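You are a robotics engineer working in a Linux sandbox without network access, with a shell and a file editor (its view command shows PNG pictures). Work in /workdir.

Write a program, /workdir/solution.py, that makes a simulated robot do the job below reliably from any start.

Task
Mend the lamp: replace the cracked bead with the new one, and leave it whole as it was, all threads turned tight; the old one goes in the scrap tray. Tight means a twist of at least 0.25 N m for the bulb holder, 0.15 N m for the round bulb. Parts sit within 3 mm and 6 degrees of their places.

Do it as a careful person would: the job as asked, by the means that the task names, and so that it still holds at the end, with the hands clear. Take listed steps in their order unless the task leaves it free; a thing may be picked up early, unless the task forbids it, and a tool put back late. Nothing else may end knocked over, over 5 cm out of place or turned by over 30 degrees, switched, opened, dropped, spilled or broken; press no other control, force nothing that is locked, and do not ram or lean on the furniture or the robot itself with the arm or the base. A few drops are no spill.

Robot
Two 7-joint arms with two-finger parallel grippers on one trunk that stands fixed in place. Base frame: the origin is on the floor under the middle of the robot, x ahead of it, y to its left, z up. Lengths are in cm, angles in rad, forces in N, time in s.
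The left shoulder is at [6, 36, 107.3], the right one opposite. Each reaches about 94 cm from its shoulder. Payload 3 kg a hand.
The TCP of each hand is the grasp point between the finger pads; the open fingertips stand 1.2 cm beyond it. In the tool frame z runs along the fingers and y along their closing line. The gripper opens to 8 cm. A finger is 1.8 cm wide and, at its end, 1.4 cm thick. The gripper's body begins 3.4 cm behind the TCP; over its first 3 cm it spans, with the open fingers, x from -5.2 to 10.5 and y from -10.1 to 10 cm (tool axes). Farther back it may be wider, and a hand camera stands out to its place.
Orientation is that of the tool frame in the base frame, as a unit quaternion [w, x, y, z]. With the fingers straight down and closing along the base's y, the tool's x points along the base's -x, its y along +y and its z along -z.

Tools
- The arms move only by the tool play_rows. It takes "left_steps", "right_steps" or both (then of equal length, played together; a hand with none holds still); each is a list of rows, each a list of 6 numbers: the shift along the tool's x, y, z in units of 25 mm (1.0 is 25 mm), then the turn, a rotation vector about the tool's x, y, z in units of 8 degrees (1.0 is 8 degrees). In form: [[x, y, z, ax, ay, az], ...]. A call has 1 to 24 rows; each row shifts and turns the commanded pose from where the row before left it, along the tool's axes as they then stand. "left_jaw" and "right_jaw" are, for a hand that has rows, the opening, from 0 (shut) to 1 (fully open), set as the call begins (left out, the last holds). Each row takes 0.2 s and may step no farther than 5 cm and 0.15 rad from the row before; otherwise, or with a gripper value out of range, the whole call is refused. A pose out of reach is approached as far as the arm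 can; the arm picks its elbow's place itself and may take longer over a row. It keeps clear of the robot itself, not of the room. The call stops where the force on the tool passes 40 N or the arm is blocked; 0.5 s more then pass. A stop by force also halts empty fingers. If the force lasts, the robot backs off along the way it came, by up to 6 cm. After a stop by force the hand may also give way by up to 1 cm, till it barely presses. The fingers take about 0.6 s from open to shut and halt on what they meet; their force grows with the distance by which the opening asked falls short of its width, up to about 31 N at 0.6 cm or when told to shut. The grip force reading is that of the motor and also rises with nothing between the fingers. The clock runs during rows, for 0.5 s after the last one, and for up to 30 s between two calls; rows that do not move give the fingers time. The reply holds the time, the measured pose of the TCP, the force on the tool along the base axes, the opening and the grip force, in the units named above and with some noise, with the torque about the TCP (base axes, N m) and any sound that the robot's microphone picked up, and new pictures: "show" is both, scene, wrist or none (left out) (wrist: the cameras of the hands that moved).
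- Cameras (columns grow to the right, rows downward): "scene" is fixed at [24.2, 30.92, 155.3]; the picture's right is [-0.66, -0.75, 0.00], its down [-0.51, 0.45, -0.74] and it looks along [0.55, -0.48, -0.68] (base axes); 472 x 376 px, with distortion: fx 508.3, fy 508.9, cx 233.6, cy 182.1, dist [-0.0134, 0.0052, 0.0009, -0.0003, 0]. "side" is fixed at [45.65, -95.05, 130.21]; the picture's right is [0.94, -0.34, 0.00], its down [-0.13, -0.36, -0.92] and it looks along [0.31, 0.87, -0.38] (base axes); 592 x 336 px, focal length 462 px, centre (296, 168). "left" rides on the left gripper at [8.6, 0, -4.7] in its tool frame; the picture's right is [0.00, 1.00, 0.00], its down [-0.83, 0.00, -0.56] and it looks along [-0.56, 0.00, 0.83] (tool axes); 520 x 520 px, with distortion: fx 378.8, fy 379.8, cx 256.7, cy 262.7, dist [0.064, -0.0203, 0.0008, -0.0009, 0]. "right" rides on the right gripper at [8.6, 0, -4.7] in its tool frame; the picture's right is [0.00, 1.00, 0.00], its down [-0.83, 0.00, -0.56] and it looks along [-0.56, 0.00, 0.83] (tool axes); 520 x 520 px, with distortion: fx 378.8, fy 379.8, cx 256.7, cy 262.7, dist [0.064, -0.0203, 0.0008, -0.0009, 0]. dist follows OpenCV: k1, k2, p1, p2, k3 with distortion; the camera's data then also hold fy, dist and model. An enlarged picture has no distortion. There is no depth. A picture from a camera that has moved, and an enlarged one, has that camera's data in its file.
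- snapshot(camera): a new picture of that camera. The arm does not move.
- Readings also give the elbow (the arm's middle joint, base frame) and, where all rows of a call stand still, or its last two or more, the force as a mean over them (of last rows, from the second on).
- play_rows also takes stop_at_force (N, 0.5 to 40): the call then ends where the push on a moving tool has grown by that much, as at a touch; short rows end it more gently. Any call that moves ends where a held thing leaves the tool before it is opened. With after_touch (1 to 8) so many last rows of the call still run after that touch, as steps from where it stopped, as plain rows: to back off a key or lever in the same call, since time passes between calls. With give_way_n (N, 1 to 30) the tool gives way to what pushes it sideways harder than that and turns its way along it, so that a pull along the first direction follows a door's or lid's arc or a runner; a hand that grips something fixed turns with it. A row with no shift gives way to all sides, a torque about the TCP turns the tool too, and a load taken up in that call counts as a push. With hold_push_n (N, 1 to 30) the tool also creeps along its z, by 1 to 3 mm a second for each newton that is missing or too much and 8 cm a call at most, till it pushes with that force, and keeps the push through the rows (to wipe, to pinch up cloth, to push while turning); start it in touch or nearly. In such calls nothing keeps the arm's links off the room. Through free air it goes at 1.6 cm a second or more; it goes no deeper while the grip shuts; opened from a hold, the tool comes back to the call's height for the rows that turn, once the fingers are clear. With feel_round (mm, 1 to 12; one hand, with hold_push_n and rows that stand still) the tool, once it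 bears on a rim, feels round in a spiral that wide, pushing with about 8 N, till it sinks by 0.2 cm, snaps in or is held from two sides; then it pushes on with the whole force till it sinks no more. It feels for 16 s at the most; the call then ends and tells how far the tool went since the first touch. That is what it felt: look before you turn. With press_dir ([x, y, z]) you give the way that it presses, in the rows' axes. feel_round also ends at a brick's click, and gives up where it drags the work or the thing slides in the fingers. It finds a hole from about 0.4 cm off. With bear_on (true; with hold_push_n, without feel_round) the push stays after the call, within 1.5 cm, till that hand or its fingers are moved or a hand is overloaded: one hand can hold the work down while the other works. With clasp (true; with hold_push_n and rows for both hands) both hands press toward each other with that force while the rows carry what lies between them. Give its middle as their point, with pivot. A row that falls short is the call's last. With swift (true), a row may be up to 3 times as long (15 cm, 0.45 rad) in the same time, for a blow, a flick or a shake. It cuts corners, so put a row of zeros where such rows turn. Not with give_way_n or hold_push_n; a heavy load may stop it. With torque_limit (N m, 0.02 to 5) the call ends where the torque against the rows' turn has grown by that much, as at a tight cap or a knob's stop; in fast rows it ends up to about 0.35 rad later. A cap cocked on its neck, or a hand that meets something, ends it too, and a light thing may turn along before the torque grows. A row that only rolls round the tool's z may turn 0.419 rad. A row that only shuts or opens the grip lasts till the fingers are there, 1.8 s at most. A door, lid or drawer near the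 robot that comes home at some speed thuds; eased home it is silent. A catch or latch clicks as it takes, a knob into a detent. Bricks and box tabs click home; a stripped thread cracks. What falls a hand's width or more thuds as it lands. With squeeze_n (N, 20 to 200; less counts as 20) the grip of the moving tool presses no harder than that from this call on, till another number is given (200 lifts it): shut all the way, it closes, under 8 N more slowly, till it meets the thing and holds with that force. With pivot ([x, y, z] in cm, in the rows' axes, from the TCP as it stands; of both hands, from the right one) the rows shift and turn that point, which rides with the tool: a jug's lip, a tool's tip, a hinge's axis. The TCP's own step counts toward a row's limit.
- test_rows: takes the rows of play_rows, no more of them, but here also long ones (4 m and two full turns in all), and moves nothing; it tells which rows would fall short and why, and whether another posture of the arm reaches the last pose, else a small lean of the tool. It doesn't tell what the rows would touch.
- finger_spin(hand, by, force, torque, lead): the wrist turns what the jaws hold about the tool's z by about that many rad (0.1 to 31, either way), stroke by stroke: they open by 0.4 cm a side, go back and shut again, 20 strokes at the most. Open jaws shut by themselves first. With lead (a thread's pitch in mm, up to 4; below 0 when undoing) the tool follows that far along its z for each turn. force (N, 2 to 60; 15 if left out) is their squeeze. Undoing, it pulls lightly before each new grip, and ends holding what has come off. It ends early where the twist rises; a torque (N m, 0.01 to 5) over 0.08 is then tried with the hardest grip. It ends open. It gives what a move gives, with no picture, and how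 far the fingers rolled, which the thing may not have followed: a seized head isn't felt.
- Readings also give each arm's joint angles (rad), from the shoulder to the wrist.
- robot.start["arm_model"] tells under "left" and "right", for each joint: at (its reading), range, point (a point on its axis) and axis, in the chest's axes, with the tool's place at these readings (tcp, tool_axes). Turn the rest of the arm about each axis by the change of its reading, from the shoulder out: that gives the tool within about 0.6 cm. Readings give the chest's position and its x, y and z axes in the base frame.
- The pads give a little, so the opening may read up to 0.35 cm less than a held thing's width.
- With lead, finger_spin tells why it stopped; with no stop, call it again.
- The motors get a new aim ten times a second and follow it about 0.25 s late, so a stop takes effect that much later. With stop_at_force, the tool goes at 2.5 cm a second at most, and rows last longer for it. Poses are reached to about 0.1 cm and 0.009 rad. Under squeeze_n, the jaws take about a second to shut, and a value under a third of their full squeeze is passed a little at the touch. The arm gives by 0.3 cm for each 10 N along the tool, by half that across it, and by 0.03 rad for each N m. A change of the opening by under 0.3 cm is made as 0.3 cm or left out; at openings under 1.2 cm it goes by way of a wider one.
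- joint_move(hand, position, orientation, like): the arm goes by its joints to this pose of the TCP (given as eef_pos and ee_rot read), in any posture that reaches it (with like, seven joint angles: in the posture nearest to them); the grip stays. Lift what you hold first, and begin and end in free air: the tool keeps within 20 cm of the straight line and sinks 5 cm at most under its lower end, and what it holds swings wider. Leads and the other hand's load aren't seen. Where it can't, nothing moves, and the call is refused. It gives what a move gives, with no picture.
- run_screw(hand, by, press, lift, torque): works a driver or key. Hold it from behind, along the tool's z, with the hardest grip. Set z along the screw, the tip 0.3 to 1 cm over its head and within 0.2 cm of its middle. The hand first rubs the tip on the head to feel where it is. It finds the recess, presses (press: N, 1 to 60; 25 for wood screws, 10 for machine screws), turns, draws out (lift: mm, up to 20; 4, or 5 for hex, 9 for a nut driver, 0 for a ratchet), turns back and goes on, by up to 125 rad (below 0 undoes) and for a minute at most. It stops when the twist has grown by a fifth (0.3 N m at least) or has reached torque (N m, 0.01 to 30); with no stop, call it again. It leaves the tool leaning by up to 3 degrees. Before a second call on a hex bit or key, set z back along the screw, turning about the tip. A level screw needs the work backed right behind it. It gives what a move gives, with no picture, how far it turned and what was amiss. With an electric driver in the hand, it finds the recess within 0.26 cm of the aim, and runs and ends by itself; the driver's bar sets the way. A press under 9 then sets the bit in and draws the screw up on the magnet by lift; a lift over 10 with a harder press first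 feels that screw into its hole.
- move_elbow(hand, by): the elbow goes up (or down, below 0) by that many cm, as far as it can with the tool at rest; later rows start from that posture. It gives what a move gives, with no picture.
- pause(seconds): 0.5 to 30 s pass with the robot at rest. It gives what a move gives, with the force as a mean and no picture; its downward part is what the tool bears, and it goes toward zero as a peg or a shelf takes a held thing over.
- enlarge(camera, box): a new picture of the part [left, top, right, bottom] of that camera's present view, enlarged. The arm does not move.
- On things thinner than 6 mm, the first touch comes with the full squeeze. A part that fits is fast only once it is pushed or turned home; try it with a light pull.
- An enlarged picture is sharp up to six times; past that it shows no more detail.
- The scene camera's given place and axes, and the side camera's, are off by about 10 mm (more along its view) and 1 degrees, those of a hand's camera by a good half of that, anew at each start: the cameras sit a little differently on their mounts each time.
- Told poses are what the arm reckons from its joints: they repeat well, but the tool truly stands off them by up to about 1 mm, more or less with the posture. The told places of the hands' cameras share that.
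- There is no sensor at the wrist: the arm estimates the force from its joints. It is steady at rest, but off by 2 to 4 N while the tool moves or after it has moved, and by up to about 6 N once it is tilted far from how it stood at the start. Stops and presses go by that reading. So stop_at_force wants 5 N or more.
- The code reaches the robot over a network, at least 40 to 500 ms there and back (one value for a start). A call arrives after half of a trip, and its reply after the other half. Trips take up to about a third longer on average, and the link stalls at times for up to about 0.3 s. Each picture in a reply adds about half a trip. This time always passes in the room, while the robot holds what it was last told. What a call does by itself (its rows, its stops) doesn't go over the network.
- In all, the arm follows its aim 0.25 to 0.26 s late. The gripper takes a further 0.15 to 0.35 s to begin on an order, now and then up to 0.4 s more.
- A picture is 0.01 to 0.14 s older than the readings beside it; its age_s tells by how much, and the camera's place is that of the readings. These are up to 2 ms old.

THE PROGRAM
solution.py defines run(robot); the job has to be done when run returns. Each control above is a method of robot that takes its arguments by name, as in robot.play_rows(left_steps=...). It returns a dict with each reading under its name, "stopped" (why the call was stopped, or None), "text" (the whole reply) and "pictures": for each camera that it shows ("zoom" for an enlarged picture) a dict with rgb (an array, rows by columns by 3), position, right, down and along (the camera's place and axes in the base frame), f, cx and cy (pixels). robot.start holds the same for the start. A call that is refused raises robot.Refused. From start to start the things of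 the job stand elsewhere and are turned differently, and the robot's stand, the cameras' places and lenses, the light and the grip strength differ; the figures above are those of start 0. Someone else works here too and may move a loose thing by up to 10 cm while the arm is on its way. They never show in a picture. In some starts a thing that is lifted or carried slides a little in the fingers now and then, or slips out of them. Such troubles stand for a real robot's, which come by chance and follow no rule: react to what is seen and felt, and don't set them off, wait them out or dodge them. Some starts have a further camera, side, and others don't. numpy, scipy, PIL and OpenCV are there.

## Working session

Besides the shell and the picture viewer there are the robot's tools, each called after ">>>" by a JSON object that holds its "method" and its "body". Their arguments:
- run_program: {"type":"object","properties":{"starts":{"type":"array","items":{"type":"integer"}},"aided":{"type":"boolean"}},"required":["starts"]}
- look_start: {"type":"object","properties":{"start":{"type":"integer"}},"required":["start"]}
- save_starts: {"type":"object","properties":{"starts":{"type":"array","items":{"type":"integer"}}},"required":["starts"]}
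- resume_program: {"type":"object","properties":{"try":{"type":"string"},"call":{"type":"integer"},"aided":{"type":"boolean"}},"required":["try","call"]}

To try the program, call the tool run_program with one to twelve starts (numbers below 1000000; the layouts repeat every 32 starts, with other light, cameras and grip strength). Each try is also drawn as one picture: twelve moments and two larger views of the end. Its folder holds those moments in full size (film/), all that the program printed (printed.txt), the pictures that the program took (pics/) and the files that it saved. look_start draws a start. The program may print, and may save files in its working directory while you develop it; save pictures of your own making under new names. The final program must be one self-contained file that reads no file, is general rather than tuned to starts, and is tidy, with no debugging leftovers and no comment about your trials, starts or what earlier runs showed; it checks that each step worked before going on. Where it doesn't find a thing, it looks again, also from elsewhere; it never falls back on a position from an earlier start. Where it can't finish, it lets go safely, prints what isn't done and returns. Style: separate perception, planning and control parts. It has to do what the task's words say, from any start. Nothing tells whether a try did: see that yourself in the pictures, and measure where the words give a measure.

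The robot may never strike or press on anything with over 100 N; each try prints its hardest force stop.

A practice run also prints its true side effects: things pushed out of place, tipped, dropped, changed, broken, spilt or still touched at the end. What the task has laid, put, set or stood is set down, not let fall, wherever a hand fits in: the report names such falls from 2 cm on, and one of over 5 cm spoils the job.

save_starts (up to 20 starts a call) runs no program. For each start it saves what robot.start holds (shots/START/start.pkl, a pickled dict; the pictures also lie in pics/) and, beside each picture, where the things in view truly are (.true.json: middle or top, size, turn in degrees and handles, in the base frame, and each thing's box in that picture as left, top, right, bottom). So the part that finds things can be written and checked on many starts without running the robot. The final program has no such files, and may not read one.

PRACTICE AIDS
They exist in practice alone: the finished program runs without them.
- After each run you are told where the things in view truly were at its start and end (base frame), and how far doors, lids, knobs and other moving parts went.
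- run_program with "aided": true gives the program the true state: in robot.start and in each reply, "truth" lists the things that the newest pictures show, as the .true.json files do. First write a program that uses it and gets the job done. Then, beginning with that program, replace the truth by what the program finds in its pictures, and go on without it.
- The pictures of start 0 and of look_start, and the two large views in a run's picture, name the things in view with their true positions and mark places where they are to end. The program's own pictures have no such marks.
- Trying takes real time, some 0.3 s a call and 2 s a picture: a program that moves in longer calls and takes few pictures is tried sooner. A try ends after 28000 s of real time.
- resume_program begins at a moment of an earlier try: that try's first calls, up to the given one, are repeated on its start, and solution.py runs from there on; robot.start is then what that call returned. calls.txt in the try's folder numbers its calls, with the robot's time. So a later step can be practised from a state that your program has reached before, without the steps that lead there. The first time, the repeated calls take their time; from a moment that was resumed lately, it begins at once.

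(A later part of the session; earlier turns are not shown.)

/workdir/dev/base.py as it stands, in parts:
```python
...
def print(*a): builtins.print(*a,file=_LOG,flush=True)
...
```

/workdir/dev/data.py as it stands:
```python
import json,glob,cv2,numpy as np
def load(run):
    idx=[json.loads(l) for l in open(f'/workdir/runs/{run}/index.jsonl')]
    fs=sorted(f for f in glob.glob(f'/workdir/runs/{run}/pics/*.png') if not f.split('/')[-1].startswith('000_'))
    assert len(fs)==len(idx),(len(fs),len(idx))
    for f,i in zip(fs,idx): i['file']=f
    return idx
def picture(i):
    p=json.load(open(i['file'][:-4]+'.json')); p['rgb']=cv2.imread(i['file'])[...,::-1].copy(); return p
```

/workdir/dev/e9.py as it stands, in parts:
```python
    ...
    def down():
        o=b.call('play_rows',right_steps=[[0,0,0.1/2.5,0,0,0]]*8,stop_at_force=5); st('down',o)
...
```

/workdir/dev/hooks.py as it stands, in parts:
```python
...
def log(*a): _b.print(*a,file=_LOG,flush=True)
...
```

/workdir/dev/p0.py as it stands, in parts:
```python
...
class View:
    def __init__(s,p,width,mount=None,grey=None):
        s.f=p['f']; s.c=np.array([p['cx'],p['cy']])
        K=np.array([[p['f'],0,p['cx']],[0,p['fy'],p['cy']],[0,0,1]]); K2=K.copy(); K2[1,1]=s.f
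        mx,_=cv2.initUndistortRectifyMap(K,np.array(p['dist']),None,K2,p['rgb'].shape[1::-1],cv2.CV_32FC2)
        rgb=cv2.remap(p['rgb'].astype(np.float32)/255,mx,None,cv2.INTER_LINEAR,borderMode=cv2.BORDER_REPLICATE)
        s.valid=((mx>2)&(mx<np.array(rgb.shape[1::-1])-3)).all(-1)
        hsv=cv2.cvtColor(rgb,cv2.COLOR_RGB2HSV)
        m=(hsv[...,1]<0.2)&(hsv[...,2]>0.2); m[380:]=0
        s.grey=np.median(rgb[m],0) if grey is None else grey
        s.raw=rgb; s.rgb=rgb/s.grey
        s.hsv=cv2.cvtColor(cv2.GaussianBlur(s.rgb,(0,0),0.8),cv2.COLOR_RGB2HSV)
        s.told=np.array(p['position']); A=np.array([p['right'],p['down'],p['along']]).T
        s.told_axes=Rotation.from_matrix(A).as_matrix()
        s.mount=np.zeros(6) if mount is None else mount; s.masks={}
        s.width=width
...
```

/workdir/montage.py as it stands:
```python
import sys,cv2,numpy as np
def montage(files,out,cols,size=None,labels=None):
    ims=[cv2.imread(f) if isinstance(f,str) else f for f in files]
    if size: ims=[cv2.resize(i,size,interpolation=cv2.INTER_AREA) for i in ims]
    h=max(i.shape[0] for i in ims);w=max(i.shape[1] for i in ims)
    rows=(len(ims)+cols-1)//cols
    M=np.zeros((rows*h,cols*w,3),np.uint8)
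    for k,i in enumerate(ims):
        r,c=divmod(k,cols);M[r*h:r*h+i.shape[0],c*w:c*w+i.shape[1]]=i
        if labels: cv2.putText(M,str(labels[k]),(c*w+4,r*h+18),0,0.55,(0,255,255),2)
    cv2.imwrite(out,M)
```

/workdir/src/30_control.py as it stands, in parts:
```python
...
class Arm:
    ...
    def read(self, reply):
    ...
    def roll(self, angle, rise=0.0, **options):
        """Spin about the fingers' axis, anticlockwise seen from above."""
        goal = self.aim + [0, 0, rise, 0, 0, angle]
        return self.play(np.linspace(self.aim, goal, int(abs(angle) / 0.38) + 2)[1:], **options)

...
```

View /workdir/view/m.png

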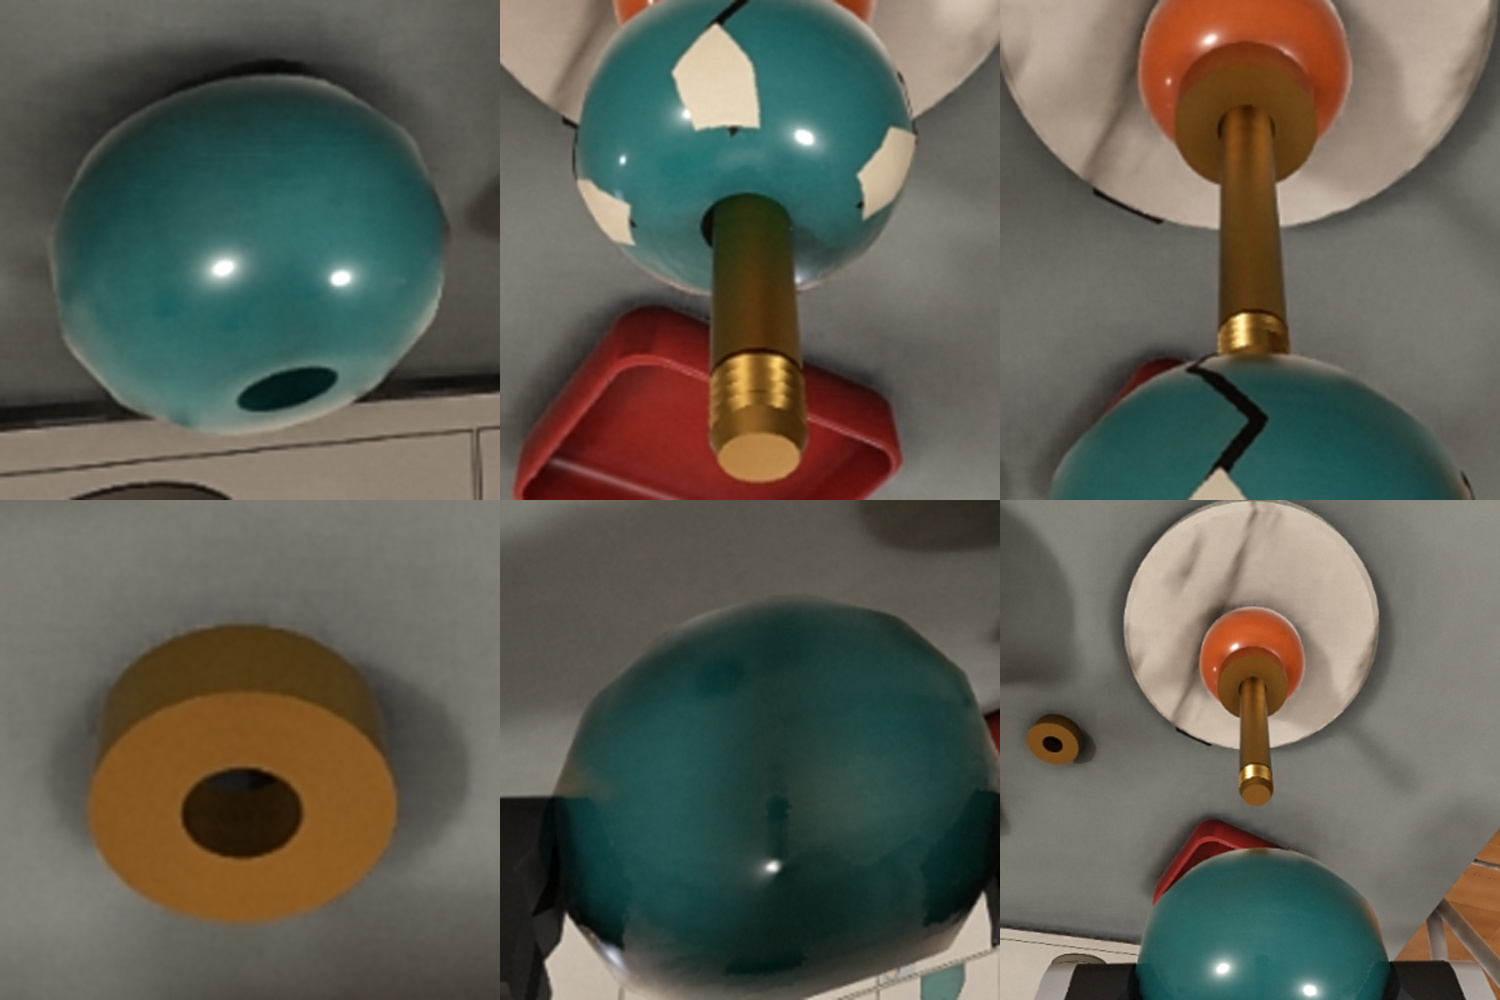

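```bash
cd /workdir && cat > src/00_head.py <<'E'
"""Mend the bead lamp.

The right hand unscrews the lamp's top (holder, shade and bulb in one piece) and sets it aside
with the collar and the ring, swaps the cracked bead for the new one, builds the lamp up again
and turns it tight. The left hand helps where a part or the tray is beyond the right one's reach.

Lengths are in cm, in the base frame unless said otherwise. A pose is the 6-vector
(x, y, z, lean x, lean y, spin): the thing is spun about the vertical and then leant by a level
rotation vector. With neither, a part stands upright and a hand points down.
"""
from dataclasses import dataclass, field

import cv2
import numpy as np
from scipy import ndimage
from scipy.optimize import least_squares
from scipy.spatial.transform import Rotation


# ======================================================================================
# The lamp, and shared geometry
# ======================================================================================

@dataclass(frozen=True)
class Part:
    """A round part. Its pose is that of the middle of its underside; heights count from there."""
    name: str
    height: float
    radius: float
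    width: float = 0.0      # between the fingers
    grip: float = 0.0       # height of the point that is gripped


NEW_BEAD = Part('new bead', 3.4, 2.3, 4.6, 1.7)
OLD_BEAD = Part('cracked bead', 3.4, 2.3, 4.6, 1.7)
RING = Part('ring', 1.0, 1.4, 2.8, 0.5)
COLLAR = Part('collar', 1.2, 1.2, 2.4, 0.6)
TOP = Part('lamp top', 8.8, 4.6, 4.5, 6.55)
BASE = Part('lamp base', 13.1, 6.3)
TRAY = Part('scrap tray', 2.2, 5.9)

FOOT_HEIGHT = 2.2
BASE_SEAT = 6.6             # where the bead sits on the base
SHADE_HEIGHT = 4.05
TRAY_SIZE = np.array([9.5, 8.5])
TRAY_FLOOR = 0.4
UP = np.array([0.0, 0.0, 1.0])
FINGERS_DOWN = np.diag([-1.0, 1.0, -1.0])


class Trouble(Exception):
    """A step did not work."""


def unit(v):
    return v / np.maximum(np.linalg.norm(v, axis=-1, keepdims=True), 1e-12)


def frame_of(pose):
    """A part's axes, as columns, at one pose or many."""
    pose = np.asarray(pose, float)
    lean = Rotation.from_rotvec(pose[..., 3:6] * [1, 1, 0])
    spin = Rotation.from_rotvec(pose[..., 3:6] * UP)
    return (lean * spin).as_matrix()


def axes_of(pose):
    """The tool's axes, as columns, at one pose or many."""
    return frame_of(pose) @ FINGERS_DOWN


def lean_toward(axis):
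    """The level rotation vector that takes the vertical to this axis."""
    return unit(np.cross(UP, axis))[..., :2] * np.arccos(np.clip(axis[..., 2:], -1, 1))


def pose_of(position, frame, spin_near=0.0):
    """The pose (or poses) with this frame whose spin is nearest to the given one."""
    lean = lean_toward(frame[..., 2])
    back = Rotation.from_rotvec(-np.insert(lean, 2, 0, axis=-1)).as_matrix() @ frame
    spin = np.arctan2(back[..., 1, 0], back[..., 0, 0])
    spin = spin + 2 * np.pi * np.round((spin_near - spin) / (2 * np.pi))
    return np.concatenate([position, lean, spin[..., None]], axis=-1)


def upright(point, spin=0.0):
    return np.array([*point[:3], 0, 0, spin], float)


def tilt_of(pose):
    return np.hypot(pose[..., 3], pose[..., 4])


def point_on(pose, height):
    """The point at this height on a part's axis."""
    return pose[..., :3] + height * frame_of(pose)[..., 2]


def shifted(pose, by):
    """The pose (or poses), moved by a vector."""
    pose = np.array(pose, float)
    pose[..., :3] += by
    return pose


def at_height(pose, z):
    pose = np.array(pose, float)
    pose[..., 2] = z
    return pose


def backed_off(pose, distance):
    """The tool's pose, drawn back along the fingers."""
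    return shifted(pose, -distance * axes_of(pose)[..., 2])


def apart(a, b):
    """The level distance between two points or poses."""
    return np.linalg.norm(np.asarray(a)[..., :2] - np.asarray(b)[..., :2], axis=-1)


@dataclass
class Scene:
    """What is known of the table and of the things on it."""
    table: object = None                            # a TableMap
    places: dict = field(default_factory=dict)      # the pose of each thing that is off the rod
    stack: list = field(default_factory=list)       # the loose parts on the rod, lowest first

    def seat(self, part=None):
        """Where this part sits on the rod, or where the next one will."""
        below = self.stack[:self.stack.index(part)] if part in self.stack else self.stack
        return shifted(self.places[BASE], UP * (BASE_SEAT + sum(p.height for p in below)))

    def place(self, part):
        return self.seat(part) if part in self.stack else self.places.get(part)

    def things(self):
        """Every part whose place is known, with its pose."""
        return {**self.places, **{part: self.seat(part) for part in self.stack}}

    def rod_tip(self):
        return point_on(self.places[BASE], BASE.height)

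    def lamp_top(self):
        return max(self.rod_tip()[2], self.seat()[2])


E
cat > src/10_perception.py <<'E'
# ======================================================================================
# Perception
# ======================================================================================

# Least and greatest hue, and least saturation, with the table's grey taken as neutral.
HUES = {'green': (105, 160, 0.25), 'teal': (165, 200, 0.28), 'orange': (6, 24, 0.55),
        'red': (-18, 9, 0.45), 'brass': (24, 58, 0.42)}
MOUNT_SPREAD = np.array([0.5, 0.5, 0.7, 0.008, 0.008, 0.008])


@dataclass(frozen=True, eq=False)
class Piece:
    """A convex piece of one colour, as a cloud of points."""
    colour: str
    points: np.ndarray

    def placed(self, pose):
        return Piece(self.colour, self.points @ frame_of(pose).T + pose[:3])

    def raised(self, height):
        return Piece(self.colour, self.points + UP * height)


def turned_piece(colour, profile):
    """The body of revolution with this profile of radii and heights."""
    angles = np.linspace(0, 2 * np.pi, 48, endpoint=False)
    return Piece(colour, np.array([(r * np.cos(a), r * np.sin(a), z) for r, z in profile for a in angles]))


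def round_piece(colour, radius, half_height, middle, latitude):
    angles = np.linspace(-latitude, latitude, 19)
    return turned_piece(colour, zip(radius * np.cos(angles), middle + half_height * np.sin(angles)))


def tray_piece(corner=1.2):
    wall = turned_piece('red', [(corner - 0.15, 0), (corner, TRAY.height - 0.1)]).points
    return Piece('red', wall + np.sign(wall + 1e-9) * [*(TRAY_SIZE / 2 - corner), 0])


def finger_pieces(pose, opening):
    one = np.array([(x * wide, opening / 2 + y, z) for x in (-1, 1)
                    for wide, thick, z in ((1.0, 1.6, 1.35), (1.4, 4.0, -3.4)) for y in (-0.05, thick)])
    return [Piece('black', (one * [1, side, 1]) @ FINGERS_DOWN).placed(pose) for side in (-1, 1)]


BEAD_PIECE = round_piece('teal', 2.27, 1.9, 1.7, 1.1)
RING_PIECE = turned_piece('brass', [(1.39, 0), (1.39, RING.height)])

# The first piece of each shape is the one by whose colour it is looked for.
SHAPES = {
    NEW_BEAD: [BEAD_PIECE],
    OLD_BEAD: [BEAD_PIECE],
    RING: [RING_PIECE],
    COLLAR: [turned_piece('black', [(1.19, 0), (1.19, COLLAR.height)])],
    TOP: [turned_piece('green', [(1.5, 1.7), (3.2, 2.6), (4.58, SHADE_HEIGHT)]),
          round_piece('pale', 2.23, 2.22, TOP.grip, 1.5)],
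    BASE: [Piece('orange', BEAD_PIECE.points).raised(FOOT_HEIGHT),
           turned_piece('pale', [(5.99, 0), (5.99, 1.9), (5.75, FOOT_HEIGHT - 0.05)])],
    TRAY: [tray_piece()],
}


def ramp(values, zero, one):
    return np.clip((values - zero) / (one - zero), 0, 1)


def sample(image, pixels):
    """The image's values at an array of pixel positions; zero outside it."""
    shape = pixels.shape[:-1]
    rows = pixels.reshape(-1, shape[-1], 2).astype(np.float32)
    return cv2.remap(image, rows, None, cv2.INTER_LINEAR).reshape(*shape, *image.shape[2:])


class Camera:
    """What is learnt of a hand's camera: how it sits on its mount, and how it shows the table's grey."""

    def __init__(self):
        self.mount = np.zeros(6)
        self.grey = None
        self.calibrated = False


class View:
    """A hand camera's picture, freed of distortion and colour cast."""

    def __init__(self, camera, picture, tool, opening):
        self.camera, self.tool = camera, tool
        self.focal, self.centre = picture['f'], np.array([picture['cx'], picture['cy']])
        self.position = np.array(picture['position'], float)
        self.axes = Rotation.from_matrix(np.array([picture[k] for k in ('right', 'down', 'along')]).T).as_matrix()
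        rgb, self.clear = self.undistorted(picture)
        for finger in finger_pieces(tool, opening):
            self.paint(self.clear, finger)
        if camera.grey is None:
            _, saturation, value = cv2.split(cv2.cvtColor(rgb, cv2.COLOR_RGB2HSV))
            camera.grey = np.median(rgb[(saturation < 0.25) & (value > 0.15) & (self.clear > 0)], axis=0)
        self.rgb = rgb / camera.grey
        self.hsv = cv2.cvtColor(cv2.GaussianBlur(self.rgb, (0, 0), 0.8), cv2.COLOR_RGB2HSV)
        self.masks = {}

    def undistorted(self, picture):
        """The picture as a pinhole camera would take it, and a mask of the pixels that it covers."""
        rgb = np.asarray(picture['rgb'], np.float32) / 255
        size = rgb.shape[1::-1]
        lens, pinhole = (np.array([[self.focal, 0, self.centre[0]], [0, fy, self.centre[1]], [0, 0, 1]])
                         for fy in (picture.get('fy', self.focal), self.focal))
        distortion = np.array(picture.get('dist', np.zeros(5)), float)
        source, _ = cv2.initUndistortRectifyMap(lens, distortion, None, pinhole, size, cv2.CV_32FC2)
        covered = ((source > 2) & (source < np.array(size) - 3)).all(-1)
        return cv2.remap(rgb, source, None, cv2.INTER_LINEAR, borderMode=cv2.BORDER_REPLICATE), covered.astype(np.uint8)

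    def local(self, points, mount=None):
        """The points in the camera's own axes."""
        mount = self.camera.mount if mount is None else mount
        return ((points - self.position) @ self.axes - mount[:3]) @ Rotation.from_rotvec(mount[3:]).as_matrix()

    def project(self, points):
        local = self.local(points)
        return self.centre + self.focal * local[..., :2] / np.maximum(local[..., 2:], 1.0)

    def outline(self, piece):
        """Evenly spaced points round the piece's outline, their pixels and the outward normals."""
        pixels = self.project(piece.points)
        hull = cv2.convexHull(pixels.astype(np.float32), returnPoints=False)[:, 0]
        loop = np.r_[hull, hull[0]]
        way = np.r_[0, np.cumsum(np.linalg.norm(np.diff(pixels[loop], axis=0), axis=1))]
        stops = np.linspace(0, way[-1], int(np.clip(way[-1] / 5, 24, 140)), endpoint=False)
        points = np.stack([np.interp(stops, way, column) for column in piece.points[loop].T], 1)
        pixels = self.project(points)
        tangents = np.roll(pixels, -1, 0) - np.roll(pixels, 1, 0)
        return points, pixels, unit(tangents[:, ::-1] * [1, -1])

    def paint(self, image, piece, value=0):
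        """Fill the piece's silhouette."""
        pixels = np.clip(self.project(piece.points), -5000, 5000).round().astype(np.int32)
        cv2.fillConvexPoly(image, cv2.convexHull(pixels), value)
        return image

    def mask(self, colour):
        """How much each pixel has this colour, from 0 to 1."""
        if colour not in self.masks:
            hue, saturation, value = cv2.split(self.hsv)
            if colour == 'pale':
                mask = ramp(value, 1.0, 1.25) * ramp(saturation, 0.35, 0.25)
            elif colour == 'black':
                mask = ramp(value, 0.55, 0.4) * ramp(saturation, 0.6, 0.45)
            else:
                low, high, least = HUES[colour]
                off = np.abs((hue - (low + high) / 2 + 180) % 360 - 180) - (high - low) / 2
                mask = ramp(off, 3, -1) * ramp(saturation, least - 0.1, least + 0.05) * ramp(value, 0.08, 0.16)
            self.masks[colour] = mask.astype(np.float32)
        return self.masks[colour]

    def edges(self, colour, pixels, normals, reach):
        """How far along each normal the colour ends, and whether such an edge was found."""
        steps = np.arange(-reach - 4.0, reach + 5.0)
        lines = pixels[:, None] + steps[:, None] * normals[:, None]
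        aside = normals[:, None, ::-1] * [1, -1]
        rgb = np.mean([sample(self.rgb, lines + k * aside) for k in (-1.5, 0, 1.5)], axis=0)
        contrast = np.linalg.norm(np.gradient(rgb, axis=1), axis=2)
        before, here, after = contrast[:, 3:-5], contrast[:, 4:-4], contrast[:, 5:-3]
        mask = sample(self.mask(colour), lines)
        inside, outside = np.maximum(mask[:, :-8], mask[:, 2:-6]), (mask[:, 6:-2] + mask[:, 8:]) / 2
        score = (here >= np.maximum(before, after)) * np.sqrt(ramp(here, 0, 0.25)) * inside * (1 - 0.85 * outside)
        best = np.arange(len(pixels)), np.argmax(score * np.exp(-0.5 * (steps[4:-4] / reach) ** 2), axis=1)
        fraction = (before - after)[best] / np.minimum(2 * (before + after - 2 * here)[best], -1e-6)
        return steps[4:-4][best[1]] + np.clip(fraction, -0.5, 0.5), score[best] > 0.15

    def bare_table(self):
        """A mask of the wide, smooth, grey regions."""
        _, saturation, value = cv2.split(self.hsv)
        smooth = np.log(cv2.GaussianBlur(self.rgb, (0, 0), 1.2) + 0.05)
        slope = np.sqrt(sum((g ** 2).sum(2) for g in np.gradient(smooth, axis=(0, 1))))
        plain = (saturation < 0.22) & (value > 0.35) & (value < 1.5) & (slope < 0.045) & (self.clear > 0)
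        regions, count = ndimage.label(ndimage.binary_opening(plain, iterations=2))
        index = np.arange(1, count + 1)
        wide = ndimage.sum_labels(plain, regions, index) > 0.04 * plain.size
        grey = np.abs(ndimage.mean(value, regions, index) - 0.95) < 0.3
        return ndimage.binary_dilation(np.isin(regions, index[wide & grey]), iterations=2)


@dataclass
class Match:
    """The edges found for a shape in one view."""
    points: np.ndarray      # on the shape, in its own frame
    planes: np.ndarray      # normals of the planes through the camera that should touch it there
    shown: float            # the share of the outline that nothing hides
    support: float          # the share of that which lies on an edge


def match(view, shape, pose, others, reach):
    """Look for the shape's outline near where the pose puts it; nearer pieces hide farther ones."""
    own = [piece.placed(pose) for piece in shape]
    clear = view.clear.copy()
    points, planes, counts = [np.zeros((0, 3))], [np.zeros((0, 3))], np.zeros(3)
    for piece in sorted(own + others, key=lambda p: np.linalg.norm(p.points.mean(0) - view.position)):
        if piece in own:
            rim, pixels, normals = view.outline(piece)
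            shown = (sample(clear, pixels + 3 * normals) > 0) & (sample(clear, pixels - 3 * normals) > 0)
            counts[:2] += len(shown), shown.sum()
            if shown.any():
                rim, pixels, normals = rim[shown], pixels[shown], normals[shown]
                offsets, found = view.edges(piece.colour, pixels, normals, reach)
                across = ((pixels - view.centre) * normals).sum(1) + offsets
                points.append((rim[found] - pose[:3]) @ frame_of(pose))
                planes.append(unit(np.c_[normals, -across / view.focal])[found])
                counts[2] += np.sum(found & (np.abs(offsets) < 1.5 + len(shown) / 100))
        view.paint(clear, piece)
    return Match(np.vstack(points), np.vstack(planes), counts[1] / counts[0], counts[2] / max(counts[1], 1))


def fit(views, shape, pose, spread, others, mount_spread=np.zeros(6), reaches=(24, 10, 5, 3)):
    """Move the shape, and the camera on its mount, till the outline lies on edges in all views.

    The spreads tell how far each number may be expected to be off. Returns the pose and the matches.
    """
    camera = views[0].camera
    spread = np.r_[spread, mount_spread]
    free = spread > 0
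    prior, state = np.r_[pose, camera.mount * ~free[6:]], np.r_[pose, camera.mount]

    def unpack(scaled):
        full = prior.copy()
        full[free] += scaled * spread[free]
        return full

    def residuals(scaled, matches, tolerance):
        full = unpack(scaled)
        frame = frame_of(full[:6])
        off = np.concatenate([view.focal * (unit(view.local(m.points @ frame.T + full[:3], full[6:])) * m.planes).sum(1)
                              for view, m in zip(views, matches)])
        return np.r_[0.5 * np.sign(off) * np.sqrt(np.log1p((off / tolerance) ** 2)), scaled]

    for reach in reaches:
        matches = [match(view, shape, state[:6], others, reach) for view in views]
        start = (state - prior)[free] / spread[free]
        state = unpack(least_squares(residuals, start, args=(matches, reach / 5), method='lm', xtol=1e-3).x)
        camera.mount = state[6:]
    return state[:6], [match(view, shape, state[:6], others, 4) for view in views]


def blobs(view, piece, level, around, span, clear):
    """Places near a point where the piece's colour forms a blob of its size, the best first.

    The picture is laid onto the level plane through the piece, its part standing at the given level.
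    """
    middle, radius = piece.points[:, 2].mean(), np.linalg.norm(piece.points[:, :2], axis=1).max()
    cell = radius / 6
    x, y = np.meshgrid(*(c + np.arange(-span - radius, span + radius, cell) for c in around[:2]), indexing='ij')
    laid = sample(view.mask(piece.colour) * clear, view.project(np.dstack([x, y, np.full_like(x, level + middle)])))
    response = cv2.GaussianBlur(laid, (0, 0), 3.5) - cv2.GaussianBlur(laid, (0, 0), 7)
    peaks = (response == ndimage.maximum_filter(response, 7)) & (response > 0.1)
    return [upright([x[i, j], y[i, j], level]) for i, j in np.argwhere(peaks)[np.argsort(-response[peaks])]]


class TableMap:
    """The table's level and edges, and a height map of whatever stands on it besides the known things."""

    LOW, HIGH = np.array([30, -75, 0]), np.array([118, 60, 30])

    def __init__(self, level, views, known):
        self.level = level
        cells = np.moveaxis(np.mgrid[tuple(map(slice, self.LOW, self.HIGH))], 0, -1) + UP * level
        # Space that is seen against bare table is empty.
        empty, other = np.zeros(cells.shape[:3], bool), np.zeros(cells.shape[:2], bool)
        for view in views:
            pixels, bare = view.project(cells), view.bare_table()
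            unknown = view.clear.copy()
            for piece in known:
                view.paint(unknown, piece)
            empty |= sample(bare.astype(np.uint8), pixels) > 0
            other |= sample((ndimage.binary_erosion(unknown, iterations=8) & ~bare).astype(np.uint8), pixels[:, :, 0]) > 0
        regions, _ = ndimage.label(ndimage.binary_opening(empty[..., 0], iterations=2))
        if not regions.any():
            raise Trouble('the table was not seen')
        self.bare = empty[..., 0]
        top = cells[regions == 1 + np.argmax(np.bincount(regions.ravel())[1:])]
        self.front, self.left = np.percentile(top[:, 0], 0.5) - 0.5, np.percentile(top[:, 1], 99.5) + 0.5
        taken = other & ~self.bare & (cells[..., 0, 0] > self.front + 2) & (cells[..., 0, 1] < self.left - 2)
        for piece in known:
            if piece.points[:, 2].min() < level + 1:
                middle = piece.points.mean(0)
                taken &= apart(cells[:, :, 0], middle) > apart(piece.points, middle).max() + 1.0
        taken = ndimage.binary_opening(taken, np.ones((2, 2)))
        solid = taken[..., None] & np.logical_and.accumulate(~empty, axis=2)
        self.field = ndimage.distance_transform_edt(~solid) - 0.5 if solid.any() else np.full(solid.shape, 99.0)

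    def distance(self, points):
        """From points to the nearest thing on the map."""
        index = points - self.LOW - UP * self.level
        inside = np.clip(index, 0, self.HIGH - self.LOW - 1)
        within = ndimage.map_coordinates(self.field, np.moveaxis(inside, -1, 0), order=1)
        return np.hypot(np.maximum(within, 0), np.linalg.norm(index - inside, axis=-1))
E
cat > dev/off.py <<'E'
# offline helpers round the real perception code
import sys,pickle; sys.path.insert(0,'/workdir/dev'); sys.path.insert(0,'/workdir')
exec(''.join(open('/workdir/src/'+f).read() for f in('00_head.py','10_perception.py')))
from data import *
from montage import montage
np.set_printoptions(precision=2,suppress=True,linewidth=200)
TRUE_NAME={NEW_BEAD:'new bead',OLD_BEAD:'cracked bead',RING:'brass ring',COLLAR:'black collar',TOP:'bulb holder',BASE:'orange bead',TRAY:'scrap'}
def true(i,part):
    t=i['truth'].get(TRUE_NAME[part])
    if t is None: return None
    if part is TRAY: return np.array([*t['top'][:2],74.,0,0,np.radians(t['yaw'])])
    if part is BASE: return upright([*t['centre'][:2],74.])
    return upright(np.array(t['centre'])-UP*t['size'][2]/2)
_a=np.arctan2(.5615,.8275); CAM=np.array([[0,1,0],[-np.cos(_a),0,-np.sin(_a)],[-np.sin(_a),0,np.cos(_a)]]).T
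def view_of(i,cam):
    p=picture(i); A=np.array([p['right'],p['down'],p['along']]).T@CAM.T
    A=Rotation.from_matrix(A).as_matrix()
    return View(cam,p,pose_of(np.array(p['position'])-A@[8.6,0,-4.7],A@FINGERS_DOWN),i['read'][i['cam']+'_width'])
def show(view,pieces,scale=1,tint=None):
    im=np.clip(view.rgb[...,::-1]*120,0,255).astype(np.uint8); im[view.clear==0]//=2
    if tint is not None: im[tint,1]=np.minimum(im[tint,1].astype(int)+60,255)
    im=cv2.resize(im,None,fx=scale,fy=scale,interpolation=cv2.INTER_CUBIC)
    for p in pieces:
        for q in view.outline(p)[1]:
            if np.abs(q).max()<2000: cv2.circle(im,tuple(int(x) for x in(q*scale+(scale-1)/2)*8),8,(0,255,255),-1,cv2.LINE_AA,3)
    return im
RUNS=['019_start0']+[f'020_start{s}' for s in range(1,13)]
E
cat > dev/p3.py <<'E'
from off import *
import time
out={}; ims=[]
for r in RUNS:
    d=load(r); cam=Camera(); C=[i for i in d if i['label'] in('overview','calib')]; V=[view_of(i,cam) for i in C]
    L=true(C[-1],BASE); t=time.time()
    shape=SHAPES[BASE]+[p.raised(12.2) for p in SHAPES[TOP]]+[BEAD_PIECE.raised(6.6)]
    pose,ms=fit(V,shape,shifted(L,[.4,-.4,.4]),[2,2,2,0,0,0],[],MOUNT_SPREAD,(40,24,10,5,3))
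    known=[p.placed(pose) for p in shape]
    for part in(TRAY,NEW_BEAD):
        if true(C[-1],part) is not None: known+=[p.placed(true(C[-1],part)) for p in SHAPES[part]]
    t1=time.time(); tm=TableMap(pose[2],V,known); st=d[-1]['truth']['bulb stand']['centre']
    print(r,(pose-L)[:3],cam.mount[:3],np.degrees(cam.mount[3:]),np.array([m.support for m in ms]),'front',tm.front-st[0],'left',tm.left-st[1],'%.1f %.1f'%(t1-t,time.time()-t1))
    out[r]=(cam.mount,cam.grey,pose)
    h=(tm.field<0).sum(2); im=np.zeros(h.shape+(3,),np.uint8); im[tm.bare]=(90,90,90); im[h>0]=cv2.applyColorMap((h*8).astype(np.uint8),cv2.COLORMAP_JET)[h>0]
    im=cv2.resize(im,None,fx=4,fy=4,interpolation=cv2.INTER_NEAREST)
    for p in known: cv2.polylines(im,[cv2.convexHull(((p.points[:,1::-1]-tm.LOW[1::-1]+.5)*4).astype(np.int32))],True,(255,255,255))
    ims.append(im[60:,:440])
    if r==RUNS[4]: montage([show(v,known,1,v.bare_table()) for v in V],'/workdir/view/m2.png',3,size=(400,400))
montage(ims[:12],'/workdir/view/m.png',4,labels=range(12))
pickle.dump(out,open('/workdir/dev/mounts.pkl','wb'))
E
cd dev && python p3.py
```

```text
019_start0 [ 0.01 -0.16 -0.  ] [ 0.7   0.35 -0.24] [ 0.29  0.21 -0.44] [0.88 0.85 0.92 0.93 0.97 0.87 0.95 0.99 0.72] front -146.5 left 128.5 0.3 0.4
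020_start1 [-0.03  0.02  0.  ] [ 0.09 -0.07 -0.19] [ 0.32 -0.12  0.07] [0.59 0.86 0.9  0.89 0.97 0.73 0.96 1.   0.68] front -138.5 left 102.5 0.3 0.3
020_start2 [-0.14  0.14 -0.1 ] [ 0.43  0.12 -0.27] [ 0.24 -0.01  0.43] [0.67 0.83 0.93 0.88 0.95 0.84 0.95 1.   0.71] front -137.5 left 133.5 0.3 0.3
020_start3 [ 0.15 -0.03  0.1 ] [ 0.11  0.76 -1.07] [-0.07  0.35 -0.23] [0.81 0.9  0.95 0.97 0.97 0.94 0.98 0.99 0.73] front -160.5 left 147.5 0.3 0.3
020_start4 [ 0.07 -0.11 -0.02] [-0.25 -0.41  0.97] [-0.13 -0.32  0.55] [0.84 0.85 0.92 0.9  0.98 0.85 0.98 1.   0.71] front -141.5 left 128.5 0.3 0.3
020_start5 [ 0.13 -0.05 -0.01] [ 0.22  0.44 -0.74] [-0.33 -0.29  0.08] [0.73 0.84 0.91 0.94 0.95 0.91 0.93 1.   0.7 ] front -138.5 left 138.5 0.3 0.3
020_start6 [0.11 0.04 0.04] [ 0.26  0.27 -0.61] [ 0.59  0.27 -0.12] [0.85 0.8  0.95 0.94 0.97 0.84 0.97 0.95 0.69] front -145.5 left 122.5 0.3 0.3
020_start7 [-0.17 -0.07 -0.11] [-0.09  0.14  0.7 ] [-0.15 -0.08 -0.29] [0.85 0.86 0.93 0.94 0.96 0.84 0.97 1.   0.77] front -144.5 left 138.5 0.3 0.3
020_start8 [ 0.08 -0.13  0.03] [-0.21  0.45 -0.43] [0.35 0.2  0.31] [0.88 0.88 0.92 0.93 0.99 0.91 0.97 1.   0.72] front -145.5 left 133.5 0.3 0.3
020_start9 [0.03 0.03 0.07] [ 0.09 -0.03 -0.17] [0.36 0.41 0.07] [0.87 0.9  0.94 0.96 0.98 0.9  0.98 0.99 0.73] front -151.5 left 147.5 0.3 0.3
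020_start10 [-0.09  0.   -0.03] [-0.37 -0.09  0.03] [ 0.33 -0.33 -0.3 ] [0.85 0.87 0.96 0.98 0.98 0.84 0.98 1.   0.76] front -145.5 left 116.5 0.3 0.3
020_start11 [0.   0.08 0.08] [ 0.31 -0.35  0.59] [ 0.14  0.62 -0.08] [0.84 0.86 0.9  0.96 0.98 0.8  0.93 0.99 0.66] front -137.5 left 138.5 0.3 0.4
020_start12 [-0.    0.12 -0.04] [-0.1   0.65 -0.05] [-0.01  0.22  0.02] [0.77 0.92 0.93 0.86 0.98 0.84 0.85 1.   0.78] front -138.5 left 103.5 0.3 0.3
```

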